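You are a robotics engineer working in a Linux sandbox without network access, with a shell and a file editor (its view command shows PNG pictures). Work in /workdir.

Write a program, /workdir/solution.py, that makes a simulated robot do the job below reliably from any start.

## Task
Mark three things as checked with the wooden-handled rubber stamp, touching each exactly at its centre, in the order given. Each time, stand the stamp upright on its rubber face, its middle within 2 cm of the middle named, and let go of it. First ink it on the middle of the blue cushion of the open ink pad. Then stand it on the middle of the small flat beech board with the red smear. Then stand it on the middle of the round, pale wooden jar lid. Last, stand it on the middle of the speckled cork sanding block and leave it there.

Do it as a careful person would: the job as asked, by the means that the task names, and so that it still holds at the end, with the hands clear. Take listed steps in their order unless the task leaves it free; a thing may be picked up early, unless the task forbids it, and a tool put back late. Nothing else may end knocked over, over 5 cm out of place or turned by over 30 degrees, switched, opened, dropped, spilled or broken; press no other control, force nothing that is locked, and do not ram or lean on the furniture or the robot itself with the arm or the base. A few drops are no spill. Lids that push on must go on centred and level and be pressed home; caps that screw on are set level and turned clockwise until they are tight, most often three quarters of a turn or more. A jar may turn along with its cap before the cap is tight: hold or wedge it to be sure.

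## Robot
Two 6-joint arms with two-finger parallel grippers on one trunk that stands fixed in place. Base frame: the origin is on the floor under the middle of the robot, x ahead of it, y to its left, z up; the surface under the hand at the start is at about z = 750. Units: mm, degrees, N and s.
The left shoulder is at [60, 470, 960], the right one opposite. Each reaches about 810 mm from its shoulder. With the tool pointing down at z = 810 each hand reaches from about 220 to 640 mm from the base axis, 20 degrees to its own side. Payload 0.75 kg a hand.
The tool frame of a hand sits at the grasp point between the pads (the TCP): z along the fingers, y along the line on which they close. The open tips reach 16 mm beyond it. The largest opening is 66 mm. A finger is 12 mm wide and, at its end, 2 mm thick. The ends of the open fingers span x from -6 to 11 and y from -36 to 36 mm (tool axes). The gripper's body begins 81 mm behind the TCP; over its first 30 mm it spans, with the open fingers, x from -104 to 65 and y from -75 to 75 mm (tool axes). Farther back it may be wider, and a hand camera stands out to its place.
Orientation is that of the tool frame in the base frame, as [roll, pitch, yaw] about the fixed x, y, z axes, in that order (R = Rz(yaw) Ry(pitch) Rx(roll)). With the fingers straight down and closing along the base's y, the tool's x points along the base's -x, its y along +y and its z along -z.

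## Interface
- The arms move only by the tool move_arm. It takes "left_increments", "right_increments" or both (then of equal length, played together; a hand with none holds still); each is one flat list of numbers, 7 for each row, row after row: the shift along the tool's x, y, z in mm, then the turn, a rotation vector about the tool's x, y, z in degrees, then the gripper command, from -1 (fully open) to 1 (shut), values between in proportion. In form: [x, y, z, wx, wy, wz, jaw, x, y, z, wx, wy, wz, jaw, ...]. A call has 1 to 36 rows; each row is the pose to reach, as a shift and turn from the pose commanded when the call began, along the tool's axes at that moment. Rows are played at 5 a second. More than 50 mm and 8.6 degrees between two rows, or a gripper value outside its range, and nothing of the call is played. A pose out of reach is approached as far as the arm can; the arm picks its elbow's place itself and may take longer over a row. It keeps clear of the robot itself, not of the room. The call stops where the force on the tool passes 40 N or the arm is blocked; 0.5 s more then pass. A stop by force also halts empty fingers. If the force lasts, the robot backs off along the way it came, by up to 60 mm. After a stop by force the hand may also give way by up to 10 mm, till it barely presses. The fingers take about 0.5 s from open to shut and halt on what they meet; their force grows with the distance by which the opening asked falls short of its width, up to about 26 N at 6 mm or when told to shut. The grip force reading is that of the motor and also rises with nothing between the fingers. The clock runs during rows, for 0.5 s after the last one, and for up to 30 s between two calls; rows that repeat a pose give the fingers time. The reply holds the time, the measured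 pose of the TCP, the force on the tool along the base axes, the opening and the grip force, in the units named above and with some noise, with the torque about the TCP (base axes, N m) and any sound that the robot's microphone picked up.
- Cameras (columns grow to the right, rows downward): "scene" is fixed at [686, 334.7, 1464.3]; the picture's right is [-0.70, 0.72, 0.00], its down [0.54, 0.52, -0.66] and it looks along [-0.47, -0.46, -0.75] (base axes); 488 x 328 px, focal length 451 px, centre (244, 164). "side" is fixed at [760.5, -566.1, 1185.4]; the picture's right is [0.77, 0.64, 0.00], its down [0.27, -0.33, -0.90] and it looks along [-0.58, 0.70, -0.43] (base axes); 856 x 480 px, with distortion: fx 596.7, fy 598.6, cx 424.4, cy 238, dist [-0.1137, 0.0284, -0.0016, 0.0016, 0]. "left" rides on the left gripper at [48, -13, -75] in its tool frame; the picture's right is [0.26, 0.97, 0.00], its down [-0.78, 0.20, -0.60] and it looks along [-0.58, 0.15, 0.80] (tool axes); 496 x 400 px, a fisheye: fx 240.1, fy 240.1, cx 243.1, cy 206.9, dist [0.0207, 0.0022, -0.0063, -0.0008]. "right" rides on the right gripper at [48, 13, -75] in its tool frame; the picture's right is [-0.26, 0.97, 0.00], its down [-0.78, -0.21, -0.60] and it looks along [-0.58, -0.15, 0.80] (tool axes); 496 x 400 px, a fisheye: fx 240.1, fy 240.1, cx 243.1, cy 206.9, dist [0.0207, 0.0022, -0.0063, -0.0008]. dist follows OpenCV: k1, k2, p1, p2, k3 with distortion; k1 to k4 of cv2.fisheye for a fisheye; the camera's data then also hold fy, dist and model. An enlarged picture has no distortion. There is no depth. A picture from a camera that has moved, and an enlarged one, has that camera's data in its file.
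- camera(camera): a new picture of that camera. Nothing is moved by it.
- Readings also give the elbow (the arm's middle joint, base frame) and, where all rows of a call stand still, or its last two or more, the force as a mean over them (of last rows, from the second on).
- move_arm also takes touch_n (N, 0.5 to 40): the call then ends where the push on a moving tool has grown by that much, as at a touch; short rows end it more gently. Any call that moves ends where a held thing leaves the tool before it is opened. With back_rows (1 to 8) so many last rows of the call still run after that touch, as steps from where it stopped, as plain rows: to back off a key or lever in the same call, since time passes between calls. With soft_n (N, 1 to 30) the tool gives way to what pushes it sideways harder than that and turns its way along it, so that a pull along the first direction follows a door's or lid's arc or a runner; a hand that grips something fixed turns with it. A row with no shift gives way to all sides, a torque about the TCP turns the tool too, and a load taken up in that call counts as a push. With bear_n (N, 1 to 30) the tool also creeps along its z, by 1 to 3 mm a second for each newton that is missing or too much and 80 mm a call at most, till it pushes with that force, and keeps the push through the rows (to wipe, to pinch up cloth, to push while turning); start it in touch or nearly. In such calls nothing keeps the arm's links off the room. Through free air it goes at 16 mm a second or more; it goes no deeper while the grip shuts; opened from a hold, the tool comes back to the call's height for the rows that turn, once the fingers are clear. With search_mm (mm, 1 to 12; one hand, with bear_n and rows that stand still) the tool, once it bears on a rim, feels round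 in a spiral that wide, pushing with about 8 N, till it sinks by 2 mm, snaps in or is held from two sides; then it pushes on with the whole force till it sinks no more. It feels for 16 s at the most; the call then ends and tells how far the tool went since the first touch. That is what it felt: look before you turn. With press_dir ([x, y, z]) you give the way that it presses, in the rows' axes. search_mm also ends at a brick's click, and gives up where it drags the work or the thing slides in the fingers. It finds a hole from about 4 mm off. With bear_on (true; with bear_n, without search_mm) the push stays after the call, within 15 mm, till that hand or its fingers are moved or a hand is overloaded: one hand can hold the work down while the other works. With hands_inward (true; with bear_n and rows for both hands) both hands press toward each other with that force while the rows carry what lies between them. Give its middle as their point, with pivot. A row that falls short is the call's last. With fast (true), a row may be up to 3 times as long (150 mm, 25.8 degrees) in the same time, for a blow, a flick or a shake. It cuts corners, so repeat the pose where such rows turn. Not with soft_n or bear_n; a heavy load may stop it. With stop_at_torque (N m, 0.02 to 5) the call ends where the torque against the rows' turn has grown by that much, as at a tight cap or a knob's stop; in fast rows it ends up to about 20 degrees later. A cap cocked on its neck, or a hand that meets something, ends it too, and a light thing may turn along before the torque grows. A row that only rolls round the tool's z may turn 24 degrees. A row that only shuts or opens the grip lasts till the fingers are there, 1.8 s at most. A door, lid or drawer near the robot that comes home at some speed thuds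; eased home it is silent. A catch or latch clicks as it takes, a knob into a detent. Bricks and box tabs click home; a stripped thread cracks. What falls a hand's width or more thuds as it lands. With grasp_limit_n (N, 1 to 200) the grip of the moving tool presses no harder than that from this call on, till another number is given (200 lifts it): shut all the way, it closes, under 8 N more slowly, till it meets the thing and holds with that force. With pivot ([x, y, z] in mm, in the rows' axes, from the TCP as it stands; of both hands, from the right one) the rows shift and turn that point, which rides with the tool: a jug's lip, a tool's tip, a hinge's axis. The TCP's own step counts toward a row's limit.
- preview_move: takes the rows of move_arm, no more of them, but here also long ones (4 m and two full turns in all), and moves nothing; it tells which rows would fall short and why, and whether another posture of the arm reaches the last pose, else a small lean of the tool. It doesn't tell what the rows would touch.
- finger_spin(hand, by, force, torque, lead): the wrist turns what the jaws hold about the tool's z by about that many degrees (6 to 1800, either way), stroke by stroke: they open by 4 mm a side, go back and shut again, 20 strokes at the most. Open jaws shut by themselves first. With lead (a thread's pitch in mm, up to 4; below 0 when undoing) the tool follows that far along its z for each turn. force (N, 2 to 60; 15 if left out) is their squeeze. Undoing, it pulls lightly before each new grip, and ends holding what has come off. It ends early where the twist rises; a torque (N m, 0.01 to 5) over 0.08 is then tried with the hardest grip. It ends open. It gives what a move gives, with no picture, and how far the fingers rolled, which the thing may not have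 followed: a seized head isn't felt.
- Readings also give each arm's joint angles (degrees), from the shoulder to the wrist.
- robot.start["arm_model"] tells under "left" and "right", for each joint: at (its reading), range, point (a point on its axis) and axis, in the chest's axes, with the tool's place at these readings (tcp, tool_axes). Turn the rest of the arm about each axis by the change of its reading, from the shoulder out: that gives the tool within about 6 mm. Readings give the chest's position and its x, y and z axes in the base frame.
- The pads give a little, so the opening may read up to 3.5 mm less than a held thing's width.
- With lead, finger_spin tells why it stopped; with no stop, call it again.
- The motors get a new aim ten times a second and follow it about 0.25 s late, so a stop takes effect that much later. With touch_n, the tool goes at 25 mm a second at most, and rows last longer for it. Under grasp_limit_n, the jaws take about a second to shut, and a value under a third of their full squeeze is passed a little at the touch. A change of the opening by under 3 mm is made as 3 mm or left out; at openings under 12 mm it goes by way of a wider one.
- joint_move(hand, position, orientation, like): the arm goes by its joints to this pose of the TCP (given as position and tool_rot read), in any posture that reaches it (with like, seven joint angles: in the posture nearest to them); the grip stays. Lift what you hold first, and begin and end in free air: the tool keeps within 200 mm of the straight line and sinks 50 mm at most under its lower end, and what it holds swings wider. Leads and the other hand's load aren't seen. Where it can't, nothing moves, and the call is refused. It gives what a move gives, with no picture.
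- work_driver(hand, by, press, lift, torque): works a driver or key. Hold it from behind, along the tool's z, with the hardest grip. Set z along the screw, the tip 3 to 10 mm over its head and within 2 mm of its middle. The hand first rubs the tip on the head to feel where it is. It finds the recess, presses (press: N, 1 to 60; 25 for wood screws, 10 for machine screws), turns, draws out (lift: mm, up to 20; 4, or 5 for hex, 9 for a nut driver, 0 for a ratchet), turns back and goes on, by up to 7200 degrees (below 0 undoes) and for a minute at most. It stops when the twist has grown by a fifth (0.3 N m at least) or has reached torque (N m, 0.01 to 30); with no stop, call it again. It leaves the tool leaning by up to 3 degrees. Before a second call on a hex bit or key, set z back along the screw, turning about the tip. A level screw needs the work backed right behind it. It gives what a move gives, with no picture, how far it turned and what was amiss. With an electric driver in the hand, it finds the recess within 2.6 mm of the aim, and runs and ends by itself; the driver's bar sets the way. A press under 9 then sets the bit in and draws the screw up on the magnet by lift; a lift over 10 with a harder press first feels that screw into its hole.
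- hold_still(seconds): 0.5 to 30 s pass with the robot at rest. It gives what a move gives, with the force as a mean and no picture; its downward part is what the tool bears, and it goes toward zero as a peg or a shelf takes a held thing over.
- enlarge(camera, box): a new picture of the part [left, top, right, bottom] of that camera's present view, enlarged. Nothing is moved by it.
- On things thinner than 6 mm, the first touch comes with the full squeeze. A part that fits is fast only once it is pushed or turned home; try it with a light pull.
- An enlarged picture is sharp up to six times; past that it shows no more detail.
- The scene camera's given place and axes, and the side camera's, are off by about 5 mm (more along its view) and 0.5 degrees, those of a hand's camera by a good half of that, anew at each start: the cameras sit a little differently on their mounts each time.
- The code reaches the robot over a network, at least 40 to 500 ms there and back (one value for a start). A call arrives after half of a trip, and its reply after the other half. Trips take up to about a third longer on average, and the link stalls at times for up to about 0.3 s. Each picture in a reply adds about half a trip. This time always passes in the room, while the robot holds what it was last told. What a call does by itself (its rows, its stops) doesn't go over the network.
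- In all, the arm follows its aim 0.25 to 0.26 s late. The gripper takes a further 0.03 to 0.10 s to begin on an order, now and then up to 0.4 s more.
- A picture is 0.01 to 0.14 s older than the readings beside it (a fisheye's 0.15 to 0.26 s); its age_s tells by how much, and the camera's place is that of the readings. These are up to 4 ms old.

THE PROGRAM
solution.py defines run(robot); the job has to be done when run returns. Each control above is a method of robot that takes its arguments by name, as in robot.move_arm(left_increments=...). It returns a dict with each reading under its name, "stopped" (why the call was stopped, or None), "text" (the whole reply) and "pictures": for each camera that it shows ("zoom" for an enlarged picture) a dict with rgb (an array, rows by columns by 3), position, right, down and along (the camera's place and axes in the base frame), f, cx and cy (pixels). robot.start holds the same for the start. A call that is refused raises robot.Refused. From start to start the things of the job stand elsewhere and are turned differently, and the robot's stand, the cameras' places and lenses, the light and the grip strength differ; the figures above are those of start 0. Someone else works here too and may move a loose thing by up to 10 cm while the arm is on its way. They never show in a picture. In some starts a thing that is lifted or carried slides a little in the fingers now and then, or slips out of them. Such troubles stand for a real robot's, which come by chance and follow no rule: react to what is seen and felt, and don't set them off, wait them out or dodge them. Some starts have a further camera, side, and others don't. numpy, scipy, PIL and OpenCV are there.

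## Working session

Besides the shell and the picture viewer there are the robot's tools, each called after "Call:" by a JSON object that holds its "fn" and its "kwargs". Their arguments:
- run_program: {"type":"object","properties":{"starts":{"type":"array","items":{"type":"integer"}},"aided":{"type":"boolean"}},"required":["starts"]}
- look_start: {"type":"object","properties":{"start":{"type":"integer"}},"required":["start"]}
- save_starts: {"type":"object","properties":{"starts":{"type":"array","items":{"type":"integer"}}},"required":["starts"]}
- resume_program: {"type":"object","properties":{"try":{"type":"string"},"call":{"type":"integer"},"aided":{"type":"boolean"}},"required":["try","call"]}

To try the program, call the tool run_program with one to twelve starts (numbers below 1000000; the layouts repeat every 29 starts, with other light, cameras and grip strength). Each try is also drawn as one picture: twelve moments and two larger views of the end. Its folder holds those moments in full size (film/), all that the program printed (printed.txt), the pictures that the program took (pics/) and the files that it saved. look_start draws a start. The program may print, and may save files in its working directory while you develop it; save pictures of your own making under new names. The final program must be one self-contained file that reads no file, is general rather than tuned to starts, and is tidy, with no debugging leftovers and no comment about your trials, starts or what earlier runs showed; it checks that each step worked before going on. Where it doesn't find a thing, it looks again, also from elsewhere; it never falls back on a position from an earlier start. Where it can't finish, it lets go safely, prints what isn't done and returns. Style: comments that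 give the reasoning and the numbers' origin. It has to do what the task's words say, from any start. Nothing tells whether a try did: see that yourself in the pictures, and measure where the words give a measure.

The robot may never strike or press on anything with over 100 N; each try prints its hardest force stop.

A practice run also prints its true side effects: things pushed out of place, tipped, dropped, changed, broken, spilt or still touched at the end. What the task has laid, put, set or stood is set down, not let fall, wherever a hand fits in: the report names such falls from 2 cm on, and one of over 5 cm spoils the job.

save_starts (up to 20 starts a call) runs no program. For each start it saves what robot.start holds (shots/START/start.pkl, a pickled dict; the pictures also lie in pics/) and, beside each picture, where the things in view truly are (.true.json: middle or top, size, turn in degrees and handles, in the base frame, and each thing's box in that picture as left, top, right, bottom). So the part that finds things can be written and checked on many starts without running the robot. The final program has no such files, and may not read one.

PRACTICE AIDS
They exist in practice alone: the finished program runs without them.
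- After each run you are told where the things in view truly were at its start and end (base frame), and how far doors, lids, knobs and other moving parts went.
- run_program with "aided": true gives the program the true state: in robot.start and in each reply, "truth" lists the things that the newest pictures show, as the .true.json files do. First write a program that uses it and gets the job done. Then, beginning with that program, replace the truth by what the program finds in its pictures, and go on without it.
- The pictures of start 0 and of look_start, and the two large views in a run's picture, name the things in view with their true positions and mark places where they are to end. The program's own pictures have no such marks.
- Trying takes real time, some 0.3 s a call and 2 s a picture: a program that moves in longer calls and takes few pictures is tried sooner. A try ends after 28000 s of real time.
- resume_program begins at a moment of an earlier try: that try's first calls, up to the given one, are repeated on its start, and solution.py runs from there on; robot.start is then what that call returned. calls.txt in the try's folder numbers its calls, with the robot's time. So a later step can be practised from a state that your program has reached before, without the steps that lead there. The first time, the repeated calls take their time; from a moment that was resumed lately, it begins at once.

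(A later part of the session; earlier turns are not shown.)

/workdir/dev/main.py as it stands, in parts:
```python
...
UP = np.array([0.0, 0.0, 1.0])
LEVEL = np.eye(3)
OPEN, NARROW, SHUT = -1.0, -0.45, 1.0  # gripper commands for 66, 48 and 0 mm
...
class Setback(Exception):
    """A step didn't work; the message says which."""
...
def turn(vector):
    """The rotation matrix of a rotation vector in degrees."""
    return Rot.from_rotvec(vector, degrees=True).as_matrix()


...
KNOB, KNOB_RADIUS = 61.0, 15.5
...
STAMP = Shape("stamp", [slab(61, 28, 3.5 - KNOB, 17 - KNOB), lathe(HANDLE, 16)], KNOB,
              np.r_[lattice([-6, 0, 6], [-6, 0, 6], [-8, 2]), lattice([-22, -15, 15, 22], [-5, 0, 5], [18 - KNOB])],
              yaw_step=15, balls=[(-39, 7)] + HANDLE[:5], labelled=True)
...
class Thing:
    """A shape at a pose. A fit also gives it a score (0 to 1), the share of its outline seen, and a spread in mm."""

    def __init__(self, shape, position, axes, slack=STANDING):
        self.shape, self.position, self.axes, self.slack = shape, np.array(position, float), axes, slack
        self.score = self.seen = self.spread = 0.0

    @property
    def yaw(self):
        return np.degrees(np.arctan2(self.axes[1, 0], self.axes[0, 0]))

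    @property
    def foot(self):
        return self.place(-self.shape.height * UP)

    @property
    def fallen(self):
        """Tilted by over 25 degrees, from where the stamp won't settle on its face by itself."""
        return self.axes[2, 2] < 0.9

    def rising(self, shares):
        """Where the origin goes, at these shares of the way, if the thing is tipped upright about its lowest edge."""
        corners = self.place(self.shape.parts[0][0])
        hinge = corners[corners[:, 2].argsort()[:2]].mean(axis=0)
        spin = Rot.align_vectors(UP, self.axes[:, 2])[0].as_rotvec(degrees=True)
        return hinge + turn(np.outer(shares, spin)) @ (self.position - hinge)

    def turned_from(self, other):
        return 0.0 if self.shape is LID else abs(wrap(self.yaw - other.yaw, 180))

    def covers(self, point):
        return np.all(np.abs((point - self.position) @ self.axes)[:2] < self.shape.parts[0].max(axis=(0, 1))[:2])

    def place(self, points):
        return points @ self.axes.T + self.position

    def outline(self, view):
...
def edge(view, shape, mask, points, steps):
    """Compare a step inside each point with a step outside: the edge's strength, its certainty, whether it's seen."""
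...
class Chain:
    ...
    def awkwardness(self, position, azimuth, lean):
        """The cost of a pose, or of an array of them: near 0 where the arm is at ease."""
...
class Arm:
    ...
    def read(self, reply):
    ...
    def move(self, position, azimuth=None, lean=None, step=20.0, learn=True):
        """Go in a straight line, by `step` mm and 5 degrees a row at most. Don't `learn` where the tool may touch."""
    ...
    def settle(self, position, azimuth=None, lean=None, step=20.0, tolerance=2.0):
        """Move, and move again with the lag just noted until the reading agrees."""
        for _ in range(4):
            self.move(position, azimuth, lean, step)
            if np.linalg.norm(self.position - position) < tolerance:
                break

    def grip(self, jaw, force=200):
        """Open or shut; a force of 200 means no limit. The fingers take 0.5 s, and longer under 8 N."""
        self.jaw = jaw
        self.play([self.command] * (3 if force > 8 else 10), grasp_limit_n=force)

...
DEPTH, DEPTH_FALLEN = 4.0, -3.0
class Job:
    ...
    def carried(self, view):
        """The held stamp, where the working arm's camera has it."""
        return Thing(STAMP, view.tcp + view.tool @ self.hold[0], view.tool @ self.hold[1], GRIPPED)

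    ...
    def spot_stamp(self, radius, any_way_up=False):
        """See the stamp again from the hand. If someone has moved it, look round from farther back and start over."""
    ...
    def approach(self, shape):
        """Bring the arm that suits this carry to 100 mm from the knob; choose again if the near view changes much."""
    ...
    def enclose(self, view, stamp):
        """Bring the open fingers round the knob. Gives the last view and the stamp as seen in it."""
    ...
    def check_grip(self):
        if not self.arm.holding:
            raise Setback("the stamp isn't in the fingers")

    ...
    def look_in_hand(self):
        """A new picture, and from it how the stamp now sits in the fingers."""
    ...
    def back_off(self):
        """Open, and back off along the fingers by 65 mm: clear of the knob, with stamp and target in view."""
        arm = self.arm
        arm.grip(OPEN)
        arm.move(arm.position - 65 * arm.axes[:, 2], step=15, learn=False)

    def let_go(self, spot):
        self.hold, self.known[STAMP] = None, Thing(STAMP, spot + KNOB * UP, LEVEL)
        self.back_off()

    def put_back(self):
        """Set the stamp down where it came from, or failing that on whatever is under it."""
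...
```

```bash
cd /workdir && sed -n 830,1260p dev/main.py
```

```text
        return Thing(STAMP, view.tcp + view.tool @ self.hold[0], view.tool @ self.hold[1], GRIPPED)

    def spot_standing(self, camera, view, shape, least):
        """Search a wide view for hints of a thing, and give the best that scores over `least` when enlarged."""
        def blocker(picture):
            return self.carried(picture) if self.hold and camera == self.arm.side else None

        def plausible(thing):
            sharp = camera in self.fixed or view.pixel(thing.position) < 1.9  # a fisheye is too coarse beyond 450 mm
            buried = any(target.covers(thing.foot) and thing.foot[2] < target.position[2] - 5 for target in targets)
            return thing.score > (0.4 if shape is STAMP else 0.6) and sharp and not buried

        # Anything may stand on the table, and the stamp also on a target once it has been moved.
        targets = [self.known[s] for s in TARGETS if s in self.known and shape is STAMP]
        areas = [(np.r_[BENCH.mean(axis=0), TABLE + shape.height], BENCH[1, 1])]
        if self.source is not None:
            areas += [(target.position + KNOB * UP, 70) for target in targets]
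        hints = [thing for middle, radius in areas
                 for thing, _ in matches(view, Thing(shape, middle, LEVEL), radius, blocker(view)) if plausible(thing)]
        best = None
        for hint in sorted(hints, key=lambda thing: -thing.score)[:3]:
            close = self.close_up(camera, view, hint.position)
            thing = locate(close, hint, 30, blocker(close), expected=False)
            merit = thing.score * min(1, thing.seen / 0.7) if thing else 0  # a half-hidden one waits for a better view
            if merit > least:
                best, least = thing, merit
            if merit > 0.8:
                break
        return best

    def spot_dropped(self, camera, view):
        """The stamp however it lies, within 170 mm (twice its length) of where it was lost."""
        for knob in knobs(view, self.lost, 170):
            stamp = locate_tumbled(self.close_up(camera, view, knob.position), knob.position, 30)
            if stamp:
                return stamp
        return None

    def scan(self, camera, shapes):
        view = self.view(camera)
        for shape in shapes:
            if shape is STAMP and self.lost is not None:
                # Parts of a fallen stamp look like a standing one, so the bar is as high as for a fallen one.
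                thing = self.spot_standing(camera, view, shape, 0.72) or self.spot_dropped(camera, view)
            else:
                thing = self.spot_standing(camera, view, shape, 0.55 if shape is STAMP else 0.75)
            if thing:
                self.known[shape] = thing

    def find(self, shapes):
        """Look from one place after another for those of these things that aren't known."""
        for camera, *spot in LOOKS:
            missing = [shape for shape in shapes if shape not in self.known]
            if missing and spot:
                self.use(self.arms[camera])
                self.arm.look_at(np.r_[spot, TABLE])
                self.scan(camera, missing)
            elif missing and camera in self.fixed:
                self.use(None)
                self.scan(camera, missing)

    # Picking the stamp up

    def plan(self, arm, shape, **fixed):
        stamp, target = self.known[STAMP], self.known[shape]
        if stamp.fallen and not self.hold:
            return arm.chain.plan_raising(stamp, **fixed)
        goal = target.position + KNOB * UP
        return arm.chain.plan(stamp.position, goal, target.yaw - stamp.yaw, YAW_SLACK[shape], **fixed)

    def spot_stamp(self, radius, any_way_up=False):
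        """See the stamp again from the hand. If someone has moved it, look round from farther back and start over."""
        view, last = self.view(self.arm.side), self.known.pop(STAMP)
        stamp = (any_way_up and locate_tumbled(view, last.position, radius)) or locate(view, last, radius)
        if not stamp:
            self.arm.move(self.arm.position - 60 * self.arm.axes[:, 2])
            self.scan(self.arm.side, [STAMP])
            raise Setback("the stamp isn't where it was")
        self.known[STAMP], self.arm.sag = stamp, view.error[2]
        return view, stamp

    def approach(self, shape):
        """Bring the arm that suits this carry to 100 mm from the knob; choose again if the near view changes much."""
        for _ in range(3):
            plans = {arm: self.plan(arm, shape) for arm in self.arms.values()}
            arm = min(plans, key=lambda a: plans[a][0] + (a is not self.arm))  # changing hands costs one unit
            _, lean, azimuth, _ = plans[arm]
            self.use(arm)
            knob = self.known[STAMP].position
            arm.rise(knob[2] + 80)
            arm.settle(knob - 100 * pointing(azimuth, lean), azimuth, lean, step=30, tolerance=6)
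            # A first sighting may be 45 mm out: 6 degrees over 400 mm.
            view, stamp = self.spot_stamp(45, any_way_up=self.lost is not None)
            error = view.error
            target = locate(view, self.known[shape], 50, stamp)
            view.correct(error)
            if target and target.seen > 0.7 and view.pixel(target.position) < 1.5:
                self.known[shape] = target
            if self.plan(arm, shape, leans=[lean], firsts=[azimuth])[0] < self.plan(arm, shape)[0] + 2.5:
                break
        return view, stamp

    def enclose(self, view, stamp):
        """Bring the open fingers round the knob. Gives the last view and the stamp as seen in it."""
        arm, fallen = self.arm, stamp.fallen
        # A fallen knob lies low among the other things, so the fingers go in no wider than they need to.
        jaw, depth = (NARROW, DEPTH_FALLEN) if fallen else (OPEN, DEPTH)
        if arm.jaw != jaw:
            arm.grip(jaw)

        def shift(distance):
            return stamp.position - view.tcp - view.tool @ [0, arm.midline, distance]

        # Look again at 50 mm, with the tips still clear of the knob, and again round it. Shutting 3.5 mm off centre
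        # only nudges the stamp into the middle.
        for distance in (50, -depth, -depth):
            if np.linalg.norm(shift(distance)) > 3.5:
                if fallen and distance < 50:  # a finger may land on something: go slowly and don't insist
                    arm.move(arm.position + shift(distance), step=5, learn=False)
                else:
                    arm.settle(arm.position + shift(distance), step=12)
                view, stamp = self.spot_stamp(15)
        if np.linalg.norm(shift(-depth)) > 12:  # the width of a finger
            raise Setback("the fingers don't get round the knob")
        return view, stamp

    def stand_up(self, stamp):
        """Tip a fallen stamp back onto its face, without taking it off what it lies on.

        Under a 1 N grip the knob turns between the pads, so it can be led round the edge that the base lies on. The
        path ends a little low and past upright, to keep that edge down and from slipping.
        """
        arm = self.arm
        shares = np.linspace(0, 1.05, 6)[1:]
        path = arm.position - stamp.position + stamp.rising(shares) - np.outer(shares, 2 * UP)
        self.known[STAMP] = Thing(STAMP, stamp.rising([1])[0], LEVEL)
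        arm.grip(SHUT, force=1)
        for position in path:
            arm.move(position, step=5, learn=False)
        self.back_off()

    def pick(self, shape):
        """Take the stamp by its knob, with a grip from which it can be stood on this target."""
        view, stamp = self.approach(shape)
        if stamp.fallen:
            self.stand_up(self.enclose(view, stamp)[1])
            view, stamp = self.approach(shape)
            if stamp.fallen:
                raise Setback("the stamp didn't stay on its face")
        arm = self.arm
        view, stamp = self.enclose(view, stamp)
        x, _, z = (stamp.position - view.tcp) @ view.tool
        self.source = stamp.foot
        self.hold = self.grasp = np.array([x, arm.midline, z]), view.tool.T @ stamp.axes
        arm.grip(SHUT)
        self.check_grip()

    def check_grip(self):
        if not self.arm.holding:
            raise Setback("the stamp isn't in the fingers")

    # Carrying it and setting it down

    def look_in_hand(self):
        """A new picture, and from it how the stamp now sits in the fingers."""
        self.check_grip()
        view = self.view(self.arm.side)
        self.hold = self.grasp  # each look starts from the grasp, so that one bad fit doesn't mislead the next
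        hold = in_fingers(view, self.carried(view))
        if hold:
            # A held knob is midway between the fingers, which shows how the camera sits on its mount.
            self.hold, self.arm.midline = hold, np.clip(hold[0][1], -5, 5)
        return view

    def held_foot(self, axes):
        """From the TCP to the middle of the rubber face, with the tool in these axes."""
        return axes @ (self.hold[0] - KNOB * self.hold[1][:, 2])

    def foot_height(self):
        return self.arm.position[2] + self.arm.sag + self.held_foot(self.arm.axes)[2]

    def travel(self, spot, azimuth=None):
        """Carry the stamp to over a spot, only 18 mm above what lies on the way, so that a slip is a short fall."""
        arm = self.arm
        azimuth = arm.azimuth if azimuth is None else azimuth
        way = np.linspace(arm.position + self.held_foot(arm.axes), spot, 20)
        # A target is on the way within 125 mm: half its diagonal, half the stamp's, and 25 mm of error. The ink pad's
        # rim, 16 mm high, and small parts as low as that may be anywhere.
        tops = [self.known[s].position[2] for s in TARGETS if s in self.known
                and np.linalg.norm((way - self.known[s].position)[:, :2], axis=1).min() < 125]
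        height = max(tops + [TABLE + 16]) + 18
        if self.foot_height() < height - 4:
            arm.settle(arm.position + (height - self.foot_height()) * UP, step=12, tolerance=4)
        goal = np.r_[spot[:2], height - arm.sag] - self.held_foot(tool_axes(azimuth, arm.lean))
        arm.settle(goal, azimuth, tolerance=8)
        self.check_grip()

    def spot_target(self, view, shape, sighted):
        """The target under the carried stamp, or None if it isn't there."""
        last = self.known[shape]
        target = locate(view, last, 45, self.carried(view))
        if target and target.spread < 1.8:
            return target
        # Too little shows to find it afresh. If it has just been `sighted`, it is enough that those edges still fit.
        target = Thing(shape, last.position, last.axes)
        fit(view, [target], [view.clear_of(self.carried(view))])
        return target if sighted and target.score > 0.8 * np.clip(target.seen / SHARE, 0.35, 1) else None

    def aim(self, shape, sighted):
        """Line the rubber face up 14 mm over the target's middle. Gives the gap left, or None if the target is gone."""
        arm = self.arm
        for look in range(6):
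            view = self.look_in_hand()
            target = self.spot_target(view, shape, sighted or look > 0)
            if not target:
                return None
            stamp = self.carried(view)
            self.known[shape], arm.sag = target, view.error[2]
            shift = target.position - stamp.foot
            miss, gap = np.linalg.norm(shift[:2]), -shift[2]
            # The stamp settles on its face from up to 25 degrees. If it has swung by over 10, the wrist leans it back
            # as far as the arm allows, high enough for the base's corners to stay clear.
            swing = np.degrees(np.arcsin(stamp.axes[:, 2] @ pointing(arm.azimuth, 90)))
            leans = arm.lean + swing * np.linspace(0, 1, 9)
            cost = arm.chain.awkwardness(arm.position, arm.azimuth, leans) + ((leans - leans[-1]) / 4) ** 2
            lean = leans[cost.argmin()]
            if abs(swing) > 10 and abs(lean - arm.lean) > 5 and look < 3:
                arm.settle(arm.position + max(0, 22 - gap) * UP, lean=lean)
            elif miss < 3 + look and gap < 21:  # the bar eases, as the arm can't take very small steps
                return gap
            else:
                arm.settle(arm.position + shift + (14 if miss < 15 else max(gap, 14)) * UP, step=12)
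        raise Setback(f"the stamp won't line up with the {shape.name}")

    def seek(self, shape):
        """Look for a target that is hidden or was moved (by up to 100 mm), from beside and behind its old place.

        True if it was seen near and well enough to be followed from there.
        """
        arm, last = self.arm, self.known[shape]
        ahead, outward = pointing(arm.azimuth, 90), pointing(arm.azimuth + 90, 90) * np.sign(arm.home[1])
        # Going no nearer to the robot than the things are keeps the stamp over the table and the hand off the trunk.
        nearest = min(self.source[0], *(thing.position[0] for thing in self.known.values()))
        for back, aside in (50, 70), (50, -70), (150, 0):
            spot = last.position - back * ahead + aside * outward
            self.travel(np.r_[max(spot[0], nearest), spot[1:]])
            view = self.view(arm.side)
            target = locate(view, last, 130, self.carried(view))
            if target and target.spread < 4:
                self.known[shape] = target
                return target.spread < 1.8 and np.linalg.norm((target.position - view.tcp)[:2]) < 120
        del self.known[shape]
        for camera in self.fixed:
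            if shape not in self.known:
                self.scan(camera, [shape])
        return False

    def deliver(self, shape):
        """Stand the held stamp on a target and let go. If this grip won't do, put it back to be picked up anew."""
        arm, sighted = self.arm, False
        for _ in range(4):
            if shape not in self.known:
                break
            self.known[STAMP] = Thing(STAMP, arm.position, arm.axes @ self.hold[1])
            azimuth = self.plan(arm, shape, leans=[arm.lean], firsts=[arm.azimuth])[3]
            if arm.chain.awkwardness(self.known[shape].position + KNOB * UP, azimuth, arm.lean) > TOO_AWKWARD:
                break
            try:
                self.travel(self.known[shape].position, azimuth)
                gap = self.aim(shape, sighted)
                if gap is None:
                    sighted = self.seek(shape)
                down = gap is not None and arm.touch_down(gap)
            except Setback as reason:
                print(f"The carry to the {shape.name} was broken off: {reason}.")
                down = False
            self.check_grip()
            if down:
                self.let_go(self.known[shape].position)
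                return
        self.put_back()
        raise Setback(f"couldn't bring the stamp to the {shape.name} with this grip")

    def back_off(self):
        """Open, and back off along the fingers by 65 mm: clear of the knob, with stamp and target in view."""
        arm = self.arm
        arm.grip(OPEN)
        arm.move(arm.position - 65 * arm.axes[:, 2], step=15, learn=False)

    def let_go(self, spot):
        self.hold, self.known[STAMP] = None, Thing(STAMP, spot + KNOB * UP, LEVEL)
        self.back_off()

    def put_back(self):
        """Set the stamp down where it came from, or failing that on whatever is under it."""
        arm = self.arm
        azimuth = arm.chain.plan(arm.position, self.source + KNOB * UP, 0, np.inf, [arm.lean], [arm.azimuth])[3]
        try:
            self.travel(self.source, azimuth)
            down = arm.touch_down(self.foot_height() - self.source[2])
        except Setback:
            self.check_grip()
            down = False
        while not down and self.foot_height() > TABLE - 10:
            down = arm.touch_down(9)  # a gap this small is all felt in slow steps
        self.let_go(self.source)

    # Checking

    def near_views(self):
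        arm = self.arm
        yield self.view(arm.side)
        arm.move(arm.position - 50 * arm.axes[:, 2] + 20 * UP)
        yield self.view(arm.side)

    def far_views(self):
        """Views of the stamp once the hand has gone; only if the fixed cameras can't tell does it come back to look."""
        arm, spot = self.arm, self.known[STAMP].position - KNOB / 2 * UP
        arm.park()
        for camera in self.fixed:
            yield self.close_up(camera, self.view(camera), spot)
        arm.look_at(spot)
        yield self.close_up(arm.side, self.view(arm.side), spot)

    def check(self, shape, views):
        """How far the stamp stands from the target's middle, by the first of these views that shows it to be right."""
        stamp = miss = None
        for view in views:
            stamp = locate(view, self.known[STAMP], 40)  # this only fits an upright stamp at the target's height
            target = stamp and locate(view, self.known[shape], 40, stamp)
            if target:
                fit(view, [stamp, target], [view.open, view.clear_of(stamp)])
                self.known.update({STAMP: stamp, shape: target})
                miss = np.linalg.norm((stamp.foot - target.position)[:2])
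                if miss < TOLERANCE:
                    return miss
        if miss is not None:
            raise Setback(f"the stamp stands {miss:.0f} mm off the middle of the {shape.name}")
        self.lost = self.known.pop(shape if stamp else STAMP).position
        raise Setback(f"can't see the stamp standing on the {shape.name}")

    # One target, from start to end

    def note_loss(self):
        """The stamp is out of the fingers: look at once where it went, and at the targets, which it may have hit."""
        arm = self.arm
        self.hold, self.lost = None, arm.position
        self.known.pop(STAMP, None)
        arm.grip(OPEN)
        arm.look_at(np.r_[self.lost[:2], TABLE])
        self.scan(arm.side, TARGETS + [STAMP])

    def sight(self, shape):
        """Make sure that the stamp and this target are known. False if one can't be found from anywhere."""
        # The first search takes in all targets, so that the stamp is carried clear of them.
        self.find(TARGETS + [STAMP] if self.source is None else [shape, STAMP])
        if STAMP not in self.known and self.lost is not None:
            self.lost = None  # it isn't near where it was lost, so search the whole bench
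            self.find([STAMP])
        missing = [s.name for s in (shape, STAMP) if s not in self.known]
        if missing:
            print(f"Can't find the {' or the '.join(missing)}.")
        return not missing

    def stamp(self, shape):
        """Stand the stamp on this target and see that it stands there. False if eight attempts don't do it."""
        for _ in range(8):
            try:
                if self.hold and not self.arm.holding:
                    self.note_loss()
                if not self.hold:
                    if not self.sight(shape):
                        return False
                    self.pick(shape)
                self.deliver(shape)
                miss = self.check(shape, self.near_views())
                if shape is TARGETS[-1]:  # there it has to stay, with the hands clear
                    self.check(shape, self.far_views())
                print(f"The stamp stands on the {shape.name}, {miss:.0f} mm from its middle.")
                self.lost = None
                return True
            except (Setback, self.robot.Refused) as reason:
                print(f"Setback at the {shape.name}: {reason}.")
        return False

    def finish(self):
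        """Set down what is still held and take both hands away."""
        for _ in range(3):
            try:
                if self.hold and self.arm.holding:
                    self.put_back()
                self.use(None)
                return
            except (Setback, self.robot.Refused) as reason:
                print(f"The hands aren't clear: {reason}.")


def run(robot):
    job = Job(robot)
    to_do = list(TARGETS)
    while to_do and job.stamp(to_do[0]):  # the order matters, so a target that can't be done ends the job
        to_do.pop(0)
    job.finish()
    if to_do:
        print("Not done: standing the stamp on the " + ", the ".join(shape.name for shape in to_do) + ".")
```

```bash
cd /workdir && diff dev/main_v5.py dev/main.py; cat dev/hook.py; cat dev/buildr.py; cat dev/buildf.py; ls dev; ls runs | tail -20
```

```text
18c18
< OPEN, NARROW, SHUT = -1.0, -0.35, 1.0  # gripper commands for 66, 45 and 0 mm
---
> OPEN, NARROW, SHUT = -1.0, -0.45, 1.0  # gripper commands for 66, 48 and 0 mm
172,173c172,180
<         """Tilted by over 37 degrees, more than the wrist can make up for."""
<         return self.axes[2, 2] < 0.8
---
>         """Tilted by over 25 degrees, from where the stamp won't settle on its face by itself."""
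>         return self.axes[2, 2] < 0.9
> 
>     def rising(self, shares):
>         """Where the origin goes, at these shares of the way, if the thing is tipped upright about its lowest edge."""
>         corners = self.place(self.shape.parts[0][0])
>         hinge = corners[corners[:, 2].argsort()[:2]].mean(axis=0)
>         spin = Rot.align_vectors(UP, self.axes[:, 2])[0].as_rotvec(degrees=True)
>         return hinge + turn(np.outer(shares, spin)) @ (self.position - hinge)
543d549
< UNWIND = 35.0  # the tilt that the wrist takes out of a fallen stamp, which hangs that far off plumb in a light grip
628,629c634,635
<         """Likewise for a fallen stamp: the fingers close square to its handle, so that it can swing between them."""
<         leans = np.arange(-15, 36, 5.0) if leans is None else leans
---
>         """Likewise to stand a fallen stamp up: the fingers close square to its handle, so that it turns in them."""
>         leans = np.arange(-25, 26, 5.0) if leans is None else leans  # more would bring the gripper's body too low
631c637
<         way = [self.awkwardness(stamp.position + 85 * UP, azimuth, lean + more) for more in np.linspace(0, UNWIND, 3)]
---
>         way = [self.awkwardness(knob, azimuth, lean) for knob in stamp.rising([0, 0.5, 1])]
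926,928c932,933
<     def pick(self, shape):
<         """Take the stamp by its knob, with a grip from which it can be stood on this target."""
<         view, stamp = self.approach(shape)
---
>     def enclose(self, view, stamp):
>         """Bring the open fingers round the knob. Gives the last view and the stamp as seen in it."""
949,955c954
<         x, _, z = (stamp.position - view.tcp) @ view.tool
<         self.source = stamp.foot - 14 * fallen * UP  # on its side, the foot is half the base's width up
<         self.hold = self.grasp = np.array([x, arm.midline, z]), view.tool.T @ stamp.axes
<         arm.grip(SHUT)
<         self.check_grip()
<         if fallen:
<             self.swing_upright(stamp)
---
>         return view, stamp
957,958c956,957
<     def swing_upright(self, stamp):
<         """Lift a fallen stamp by its length and let its base swing down in a light grip.
---
>     def stand_up(self, stamp):
>         """Tip a fallen stamp back onto its face, without taking it off what it lies on.
960,961c959,960
<         The pads' friction stops it about UNWIND short of plumb. So the wrist turns on by as much while the grip is
<         light, and back once it is firm again.
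---
>         Under a 1 N grip the knob turns between the pads, so it can be led round the edge that the base lies on. The
>         path ends a little low and past upright, to keep that edge down and from slipping.
964,969c963,965
<         foot_ahead = stamp.axes[:, 2] @ pointing(arm.azimuth, 90) < 0
<         wound, unwound = (arm.lean + UNWIND, arm.lean) if foot_ahead else (arm.lean, arm.lean + UNWIND)
<         upright = Rot.align_vectors(UP, stamp.axes[:, 2])[0].as_matrix() @ stamp.axes
<         self.hold = self.grasp = self.grasp[0], tool_axes(arm.azimuth, unwound).T @ upright
<         above = arm.position + 85 * UP
<         arm.settle(above, step=12, tolerance=6)
---
>         shares = np.linspace(0, 1.05, 6)[1:]
>         path = arm.position - stamp.position + stamp.rising(shares) - np.outer(shares, 2 * UP)
>         self.known[STAMP] = Thing(STAMP, stamp.rising([1])[0], LEVEL)
971c967,983
<         arm.move(above, lean=wound)
---
>         for position in path:
>             arm.move(position, step=5, learn=False)
>         self.back_off()
> 
>     def pick(self, shape):
>         """Take the stamp by its knob, with a grip from which it can be stood on this target."""
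>         view, stamp = self.approach(shape)
>         if stamp.fallen:
>             self.stand_up(self.enclose(view, stamp)[1])
>             view, stamp = self.approach(shape)
>             if stamp.fallen:
>                 raise Setback("the stamp didn't stay on its face")
>         arm = self.arm
>         view, stamp = self.enclose(view, stamp)
>         x, _, z = (stamp.position - view.tcp) @ view.tool
>         self.source = stamp.foot
>         self.hold = self.grasp = np.array([x, arm.midline, z]), view.tool.T @ stamp.axes
973d984
<         arm.move(above, lean=unwound)
1084,1085c1095
<             awkwardness = arm.chain.awkwardness(self.known[shape].position + KNOB * UP, azimuth, arm.lean)
<             if awkwardness > TOO_AWKWARD or self.known[STAMP].fallen:
---
>             if arm.chain.awkwardness(self.known[shape].position + KNOB * UP, azimuth, arm.lean) > TOO_AWKWARD:
1103c1113
<     def let_go(self, spot):
---
>     def back_off(self):
1106d1115
<         self.hold, self.known[STAMP] = None, Thing(STAMP, spot + KNOB * UP, LEVEL)
1108a1118,1121
> 
>     def let_go(self, spot):
>         self.hold, self.known[STAMP] = None, Thing(STAMP, spot + KNOB * UP, LEVEL)
>         self.back_off()


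# ---- development logging ----
import pickle as _pk, traceback as _tb, time as _time
_f=open('trace.txt','w'); _p=print; _LOG=[]; _T={}; _now=[0]; _OUT=[]
np.set_printoptions(precision=1,suppress=True,linewidth=200)
def _t(*a): _p('%.0fs'%_now[0],*a,file=_f,flush=True)
def print(*a):
    _t('>>',*a)
    if not str(a[0]).startswith('The stamp stands'): _p(*a)
_NAMES={'ink pad':CUSHION,'beech base board':BOARD,'lid':LID,'sanding block':BLOCK,'rubber stamp':STAMP}
def _upd(r):
    _now[0]=r.get('time_s',_now[0])
    for t in r.get('truth',[]) or []:
        if t['name'] not in _NAMES or (t['name']=='ink pad' and 'top' not in t): continue
        c=np.array(t.get('top',t.get('centre')))
        if t['name'] in _T and t['name']!='rubber stamp' and np.linalg.norm(_T[t['name']]['c']-c)>3: print('TRUTH MOVED',t['name'],_T[t['name']]['c'],c)
        _T[t['name']]=dict(t,c=c)
def _true(shape):
    for n,s in _NAMES.items():
        if s is shape and n in _T:
            t=_T[n]; return np.array(t['handles'][0]) if s is STAMP else np.r_[t['c'][:2],TABLE+s.height]
class _Robot:
    def __init__(s,r): s.r=r; s.start=r.start; s.Refused=r.Refused; _upd(r.start)
    def __getattr__(s,n):
        def call(**k):
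            r=getattr(s.r,n)(**k); _upd(r)
            if r.get('stopped'): _t('STOP',r['text'][:600])
            return r
        return call
_vi=View.__init__
def _view(self,picture,arm=None):
    _vi(self,picture,arm)
    self.log=dict(pic=picture,hand=arm and dict(side=arm.side,p=arm.position,R=arm.axes,width=arm.width,sag=arm.sag),truth={k:dict(v) for k,v in _T.items()},
        tag='/'.join(f.name for f in _tb.extract_stack()[-5:-1] if f.name not in('view','stamp','_run','run','w')),found=[],time=_now[0])
    _LOG.append(self.log); _t('VIEW',len(_LOG)-1,self.log['tag'],arm and (arm.side,arm.position,round(arm.azimuth),round(arm.lean),arm.width))
View.__init__=_view
def _note(kind,view,t):
    tr=_true(t.shape)
    view.log['found'].append((kind,t.shape.name,t.position,t.axes,view.error,t.score))
    _t('   ',kind,t.shape.name,t.position,'tilt %.0f'%np.degrees(np.arccos(min(1,t.axes[2,2]))),'yaw %.0f score %.2f seen %.2f spread %.1f'%(t.yaw,t.score,t.seen,t.spread),'cam',view.error,'' if tr is None else 'err %s'%(t.position-tr))
_loc=locate
def locate(view,model,radius,stamp=None,expected=True):
    t=_loc(view,model,radius,stamp,expected)
    if t: _note('locate',view,t)
    else: _t('    NOT FOUND',model.shape.name,model.position,[(round(float(m.score),2),round(float(m.seen),2)) for m,_ in matches(view,model,radius,stamp)]); view.log['found'].append(('miss',model.shape.name,model.position,model.axes,view.error,0))
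    return t
_lt=locate_tumbled
def locate_tumbled(view,spot,radius):
    t=_lt(view,spot,radius)
    if t: _note('tumbled',view,t)
    else: _t('    NOT FOUND tumbled',spot,'true',_true(STAMP))
    return t
_fit=fit
def fit(view,things,masks,first_span=9):
    _fit(view,things,masks,first_span)
    if first_span<9: _note('inhand',view,things[0])
    elif _tb.extract_stack()[-2].name=='spot_target': _note('follow',view,things[0])
    if len(things)==2:
        for t in things: _note('joint',view,t)
        _t('    foot-target',things[0].foot-things[1].position,'up',things[0].axes[:,2]*57.3)
def _wrap(cls,name,after):
    f=getattr(cls,name)
    def w(self,*a,**k):
        r=f(self,*a,**k); after(self,r,*a); return r
    setattr(cls,name,w)
_wrap(Arm,'settle',lambda s,r,p,*a:_t('  settle',np.round(p),s.position-p))
_wrap(Arm,'touch_down',lambda s,r,gap:_t('  touch',r,'gap %.1f'%gap,s.position))
_wrap(Arm,'grip',lambda s,r,j,*a:_t('  grip',j,s.width,'true tilt',_T.get('rubber stamp',{}).get('tilt')))
_wrap(Job,'look_in_hand',lambda s,r:_t('  hold',s.hold[0],(s.hold[1][:,2])*57.3,'grasp',s.grasp[0],s.grasp[1][:,2]*57.3,'true',(_true(STAMP)-s.arm.position)@s.arm.axes if 'rubber stamp' in _T else '',_T.get('rubber stamp',{}).get('tilt')))
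def _placed(s,r,shape,*a):
    _OUT.append('%.0f/%s'%(r,'%.0f'%np.linalg.norm((_true(STAMP)-_true(shape))[:2]) if 'rubber stamp' in _T else '?'))
_wrap(Job,'check',_placed)
_LAG=np.zeros(6)
def _lag(s,*a): np.maximum(_LAG,np.abs(s.lag).max(axis=0),out=_LAG)
_wrap(Arm,'move',_lag)
_run=run
def run(robot):
    try: _run(_Robot(robot))
    finally: _p('seen/true',*_OUT,'lag',_LAG); _pk.dump(_LOG,open('log.pkl','wb'))
"""usage: buildr.py START x y  -> solution.py that resumes with a lost stamp near x,y and does the cushion only"""
import sys,pickle,json
n,x,y=map(int,sys.argv[1:4])
st=pickle.load(open(f'/workdir/shots/{n}/start.pkl','rb'))
tail='''
_run3=run
_wrap(Job,'stand_up',lambda s,r,*a:print('STOOD UP, true tilt',_T['rubber stamp'].get('tilt'),_T['rubber stamp']['c']))
_wrap(Arm,'move',lambda s,r,p,*a:s.jaw==SHUT and _t('  move',np.round(p),s.position-p,s.width,_T['rubber stamp'].get('tilt'),_true(STAMP)-s.position))
def run(robot):
    robot.start.setdefault('arm_model',%r)
    robot.start['pictures']=%r
    _ji=Job.__init__; _js=Job.stamp
    def init(s,r):
        _ji(s,r); s.lost=np.array([%d.,%d,862]); s.source=np.array([340.,-90,750])
    Job.__init__=init
    Job.stamp=lambda s,shape: shape is CUSHION and _js(s,shape)
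    _run3(robot)
''' % (json.loads(json.dumps(st['arm_model'],default=lambda o:o.tolist())),{k:0 for k in st['pictures']},x,y)
src=open('/workdir/dev/main.py').read()+open('/workdir/dev/hook.py').read()+tail
compile(src,'s','exec'); open('/workdir/solution.py','w').write(src)
"""usage: buildf.py "{start:[faults]}" """
import sys,pickle,subprocess
plan=eval(sys.argv[1]); keys=[]
for n,f in plan.items():
    s=pickle.load(open(f'/workdir/shots/{n}/start.pkl','rb')); keys.append((list(s['left_position'])+list(s['right_position']),f))
src=open('/workdir/dev/main.py').read()+open('/workdir/dev/hook.py').read()+open('/workdir/dev/fault.py').read().replace('%KEYS%',repr(keys))
compile(src,'s','exec'); open('/workdir/solution.py','w').write(src)
__pycache__
aided.py
build.sh
buildf.py
buildr.py
data.py
e2.py
ev.py
exp1.py
exp2.py
fallen.pkl
fault.py
flow0.pkl
flow1.pkl
fp0.pkl
fp1.pkl
hand.pkl
hook.py
kin.py
m1.png
m2.png
m3.png
m4.png
m5.png
main.py
main_v1.py
main_v2.py
main_v3.py
main_v4.py
main_v5.py
mkfallen.py
mkhand.py
mont.py
motion.py
plans.py
resume_tail.py
runmont.py
slides.py
stampc.pkl
summ.py
surf.pkl
t1.py
t10.py
t11.py
t12.py
t13.py
t14.py
t15.py
t2.py
t20.py
t21.py
t22.pkl
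t22.py
t23.py
t24.py
t25.py
t26.py
t27.py
t28.py
t29.py
t3.py
t30.py
t31.pkl
t31.py
t32.py
t33.pkl
t33.py
t34.py
t35.py
t4.py
t40.py
t41.py
t42.py
t43.py
t44.py
t45.py
t46.py
t5.py
t6.py
t7.py
t8.py
t9.py
v.png
vision.py
017_start7
017_start8
017_start9
018_start0
018_start2
018_start7
018_start9
019_start0
019_start11
019_start14
019_start2
019_start7
019_start9
020_start0
020_start16
020_start3
020_start7
021_start0
022_start0
023_start7
```

```bash
cd /workdir && cp dev/main.py dev/main_v6.py && python3 - <<'EOF'
s=open('dev/main.py').read()
old=s[s.index('    @property\n    def fallen(self):'):s.index('    def turned_from(self, other):')]
new='''    @property
    def righting(self):
        """The rotation vector that would set it upright."""
        return Rot.align_vectors(UP, self.axes[:, 2])[0].as_rotvec(degrees=True)

    @property
    def fallen(self):
        """Tilted by over 25 degrees, from where the stamp won't settle on its face by itself."""
        return np.linalg.norm(self.righting) > 25

    @property
    def hinge(self):
        """The middle of its lowest edge."""
        corners = self.place(self.shape.parts[0][0])
        return corners[corners[:, 2].argsort()[:2]].mean(axis=0)

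    def tipped(self, share):
        """The same thing, tipped about its lowest edge by this share of the way to upright."""
        spin = turn(share * self.righting)
        return Thing(self.shape, self.hinge + spin @ (self.position - self.hinge), spin @ self.axes)

'''
s=s.replace(old,new)
s=s.replace("way = [self.awkwardness(knob, azimuth, lean) for knob in stamp.rising([0, 0.5, 1])]","way = [self.awkwardness(stamp.tipped(share).position, azimuth, lean) for share in (0, 0.5, 1)]")
old=s[s.index('    def enclose(self, view, stamp):'):s.index('    def check_grip(self):')]
new='''    def take(self, view, stamp, force=200):
        """Bring the open fingers round the knob and shut them. Gives the stamp as last seen."""
        arm, fallen = self.arm, stamp.fallen
        # A fallen knob lies low among the other things, so the fingers go in no wider than they need to.
        jaw, depth = (NARROW, DEPTH_FALLEN) if fallen else (OPEN, DEPTH)
        if arm.jaw != jaw:
            arm.grip(jaw)

        def shift(distance):
            return stamp.position - view.tcp - view.tool @ [0, arm.midline, distance]

        # Look again at 50 mm, with the tips still clear of the knob, and again round it. Shutting 3.5 mm off centre
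        # only nudges the stamp into the middle.
        for distance in (50, -depth, -depth):
            if np.linalg.norm(shift(distance)) > 3.5:
                if fallen and distance < 50:  # a finger may land on something: go slowly and don't insist
                    arm.move(arm.position + shift(distance), step=5, learn=False)
                else:
                    arm.settle(arm.position + shift(distance), step=12)
                view, stamp = self.spot_stamp(15)
        x, y, z = (stamp.position - view.tcp) @ view.tool
        if np.hypot(x, y - arm.midline) > 12 or z > 16:  # a finger's width, and the reach of its tip
            raise Setback("the fingers don't get round the knob")
        self.source = np.r_[stamp.foot[:2], stamp.hinge[2] - 3.5]
        self.hold = self.grasp = np.array([x, arm.midline, z]), view.tool.T @ stamp.axes
        arm.grip(SHUT, force)
        self.check_grip()
        return stamp

    def stand_up(self, view, stamp):
        """Tip a fallen stamp back onto its face, without taking it off what it lies on.

        Under a 1 N grip the knob turns between the pads, so it can be led round the edge that the base lies on. That
        edge may slip, so the tilt is looked at after every 25 degrees, and the knob is kept 3 mm low to hold it down.
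        """
        arm = self.arm
        stamp = self.take(view, stamp, force=1)
        ground = stamp.hinge[2] - 3
        for _ in range(7):
            tilt = np.linalg.norm(stamp.righting)
            if tilt < 8:  # up to 13 degrees, its weight is over its face
                break
            goal = stamp.tipped(min(1, 25 / tilt))
            arm.move(arm.position + goal.position - stamp.position + (ground - stamp.hinge[2]) * UP, step=5, learn=False)
            self.grasp = self.hold[0], arm.axes.T @ goal.axes
            stamp = self.carried(self.look_in_hand())
        self.let_go(stamp.foot)

    def pick(self, shape):
        """Take the stamp by its knob, with a grip from which it can be stood on this target."""
        view, stamp = self.approach(shape)
        if stamp.fallen:
            self.stand_up(view, stamp)
            view, stamp = self.approach(shape)
            if stamp.fallen:
                raise Setback("the stamp didn't stay on its face")
        self.take(view, stamp)

'''
s=s.replace(old,new)
old=s[s.index('    def back_off(self):'):s.index('    def put_back(self):')]
new='''    def let_go(self, spot):
        """Open, and back off along the fingers by 65 mm: clear of the knob, with stamp and target in view."""
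        arm = self.arm
        self.hold, self.known[STAMP] = None, Thing(STAMP, spot + KNOB * UP, LEVEL)
        arm.grip(OPEN)
        arm.move(arm.position - 65 * arm.axes[:, 2], step=15, learn=False)

'''
s=s.replace(old,new)
open('dev/main.py','w').write(s)
EOF
python3 dev/buildr.py 0 370 -40
```

```text
(no output)
```

Call:
{"fn": "resume_program", "kwargs": {"try": "020_start0", "call": 34, "aided": true}}

```text
start 0: the program ran to its end; ended at 162 s after 87 calls; force stops 0; side effects: none; picture: runs/024_start0/film.png
truly, at the start (base frame, mm): rubber stamp middle [396.0, -32.0, 789.0], turned -90.0 degrees; ink pad top [390.0, 80.0, 764.0], turned 82.0 degrees; beech base board middle [511.0, 16.0, 756.0], turned -138.0 degrees; lid middle [480.0, -110.0, 763.0], turned -90.0 degrees; sanding block middle [315.0, -116.0, 765.0], turned -66.0 degrees; ink pad middle [354.0, 85.0, 758.0], turned 82.0 degrees; sponge middle [370.0, -350.0, 766.0]; kitchen scale tare button middle [624.0, -125.0, 769.0], slid to -0.0 (shut 0.0, open 2.0); large brass pulley middle [510.0, 190.0, 756.0], turned -82.0 degrees; large brass pulley middle [555.0, 130.0, 756.0], turned -104.0 degrees; long steel bolt middle [482.0, 260.0, 753.0], turned 50.0 degrees; windmill sails middle [679.0, 180.0, 959.0], turned to -0.0 degrees (shut 0.0, open 360.0); spray bottle trigger middle [740.0, -233.0, 975.0], turned to -0.0 degrees (shut 0.0, open 20.0); green five-hole strip middle [605.0, 80.0, 750.0], turned -102.0 degrees; oil dish middle [590.0, -400.0, 773.0], turned -90.0 degrees; spray bottle middle [740.0, -270.0, 885.0], turned -90.0 degrees
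truly, at the end (base frame, mm): rubber stamp middle [396.0, 82.0, 803.0], turned -92.0 degrees; ink pad top [390.0, 84.0, 764.0], turned 84.0 degrees; beech base board middle [511.0, 16.0, 756.0], turned -138.0 degrees; lid middle [480.0, -110.0, 763.0], turned -90.0 degrees; sanding block middle [301.0, -127.0, 765.0], turned -54.0 degrees; sponge middle [370.0, -350.0, 766.0]; wooden sorting tray middle [400.0, 430.0, 763.0], turned -90.0 degrees; cleaning cloth middle [403.0, -504.0, 751.0], its own corners [[304.0, -411.0, 751.0], [308.0, -598.0, 751.0], [496.0, -595.0, 751.0], [492.0, -408.0, 751.0]], 100% lying open; green five-hole strip middle [424.0, 519.0, 754.0], turned -82.0 degrees; red five-hole strip middle [452.0, 520.0, 754.0], turned -96.0 degrees; long steel bolt middle [482.0, 260.0, 753.0], turned 50.0 degrees; pick-up magnet middle [550.0, 490.0, 764.0], turned -90.0 degrees; oil dish middle [590.0, -400.0, 773.0], turned -90.0 degrees; large brass pulley middle [510.0, 190.0, 756.0], turned -82.0 degrees; green triangular bracket middle [455.0, 618.0, 756.0], turned -55.0 degrees; ink pad middle [354.0, 88.0, 758.0], turned 84.0 degrees
truly, parts that move: kitchen scale tare button slides from 0 (shut) to 2 (open) mm: -0 at the start, -0 to -0 on the way, -0 at the end; windmill sails turns from 0 (shut) to 360 (open) degrees: -0 at the start, -0 to -0 on the way, -0 at the end; spray bottle trigger turns from 0 (shut) to 20 (open) degrees: -0 at the start, -0 to -0 on the way, -0 at the end; winding key turns from 0 (shut) to 360 (open) degrees: 0 at the start, 0 to 0 on the way, 0 at the end
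Setback at the blue cushion: the right arm's move ended early (stopped in row 7 (right hand): the held thing left the tool; the commanded pose is now the measured one).
Setback at the blue cushion: couldn't bring the stamp to the blue cushion with this grip.
Not done: standing the stamp on the beech board, the jar lid, the cork block.
seen/true 6/6 lag [0.5 3.2 2.2 1.7 1.9 2. ]
```

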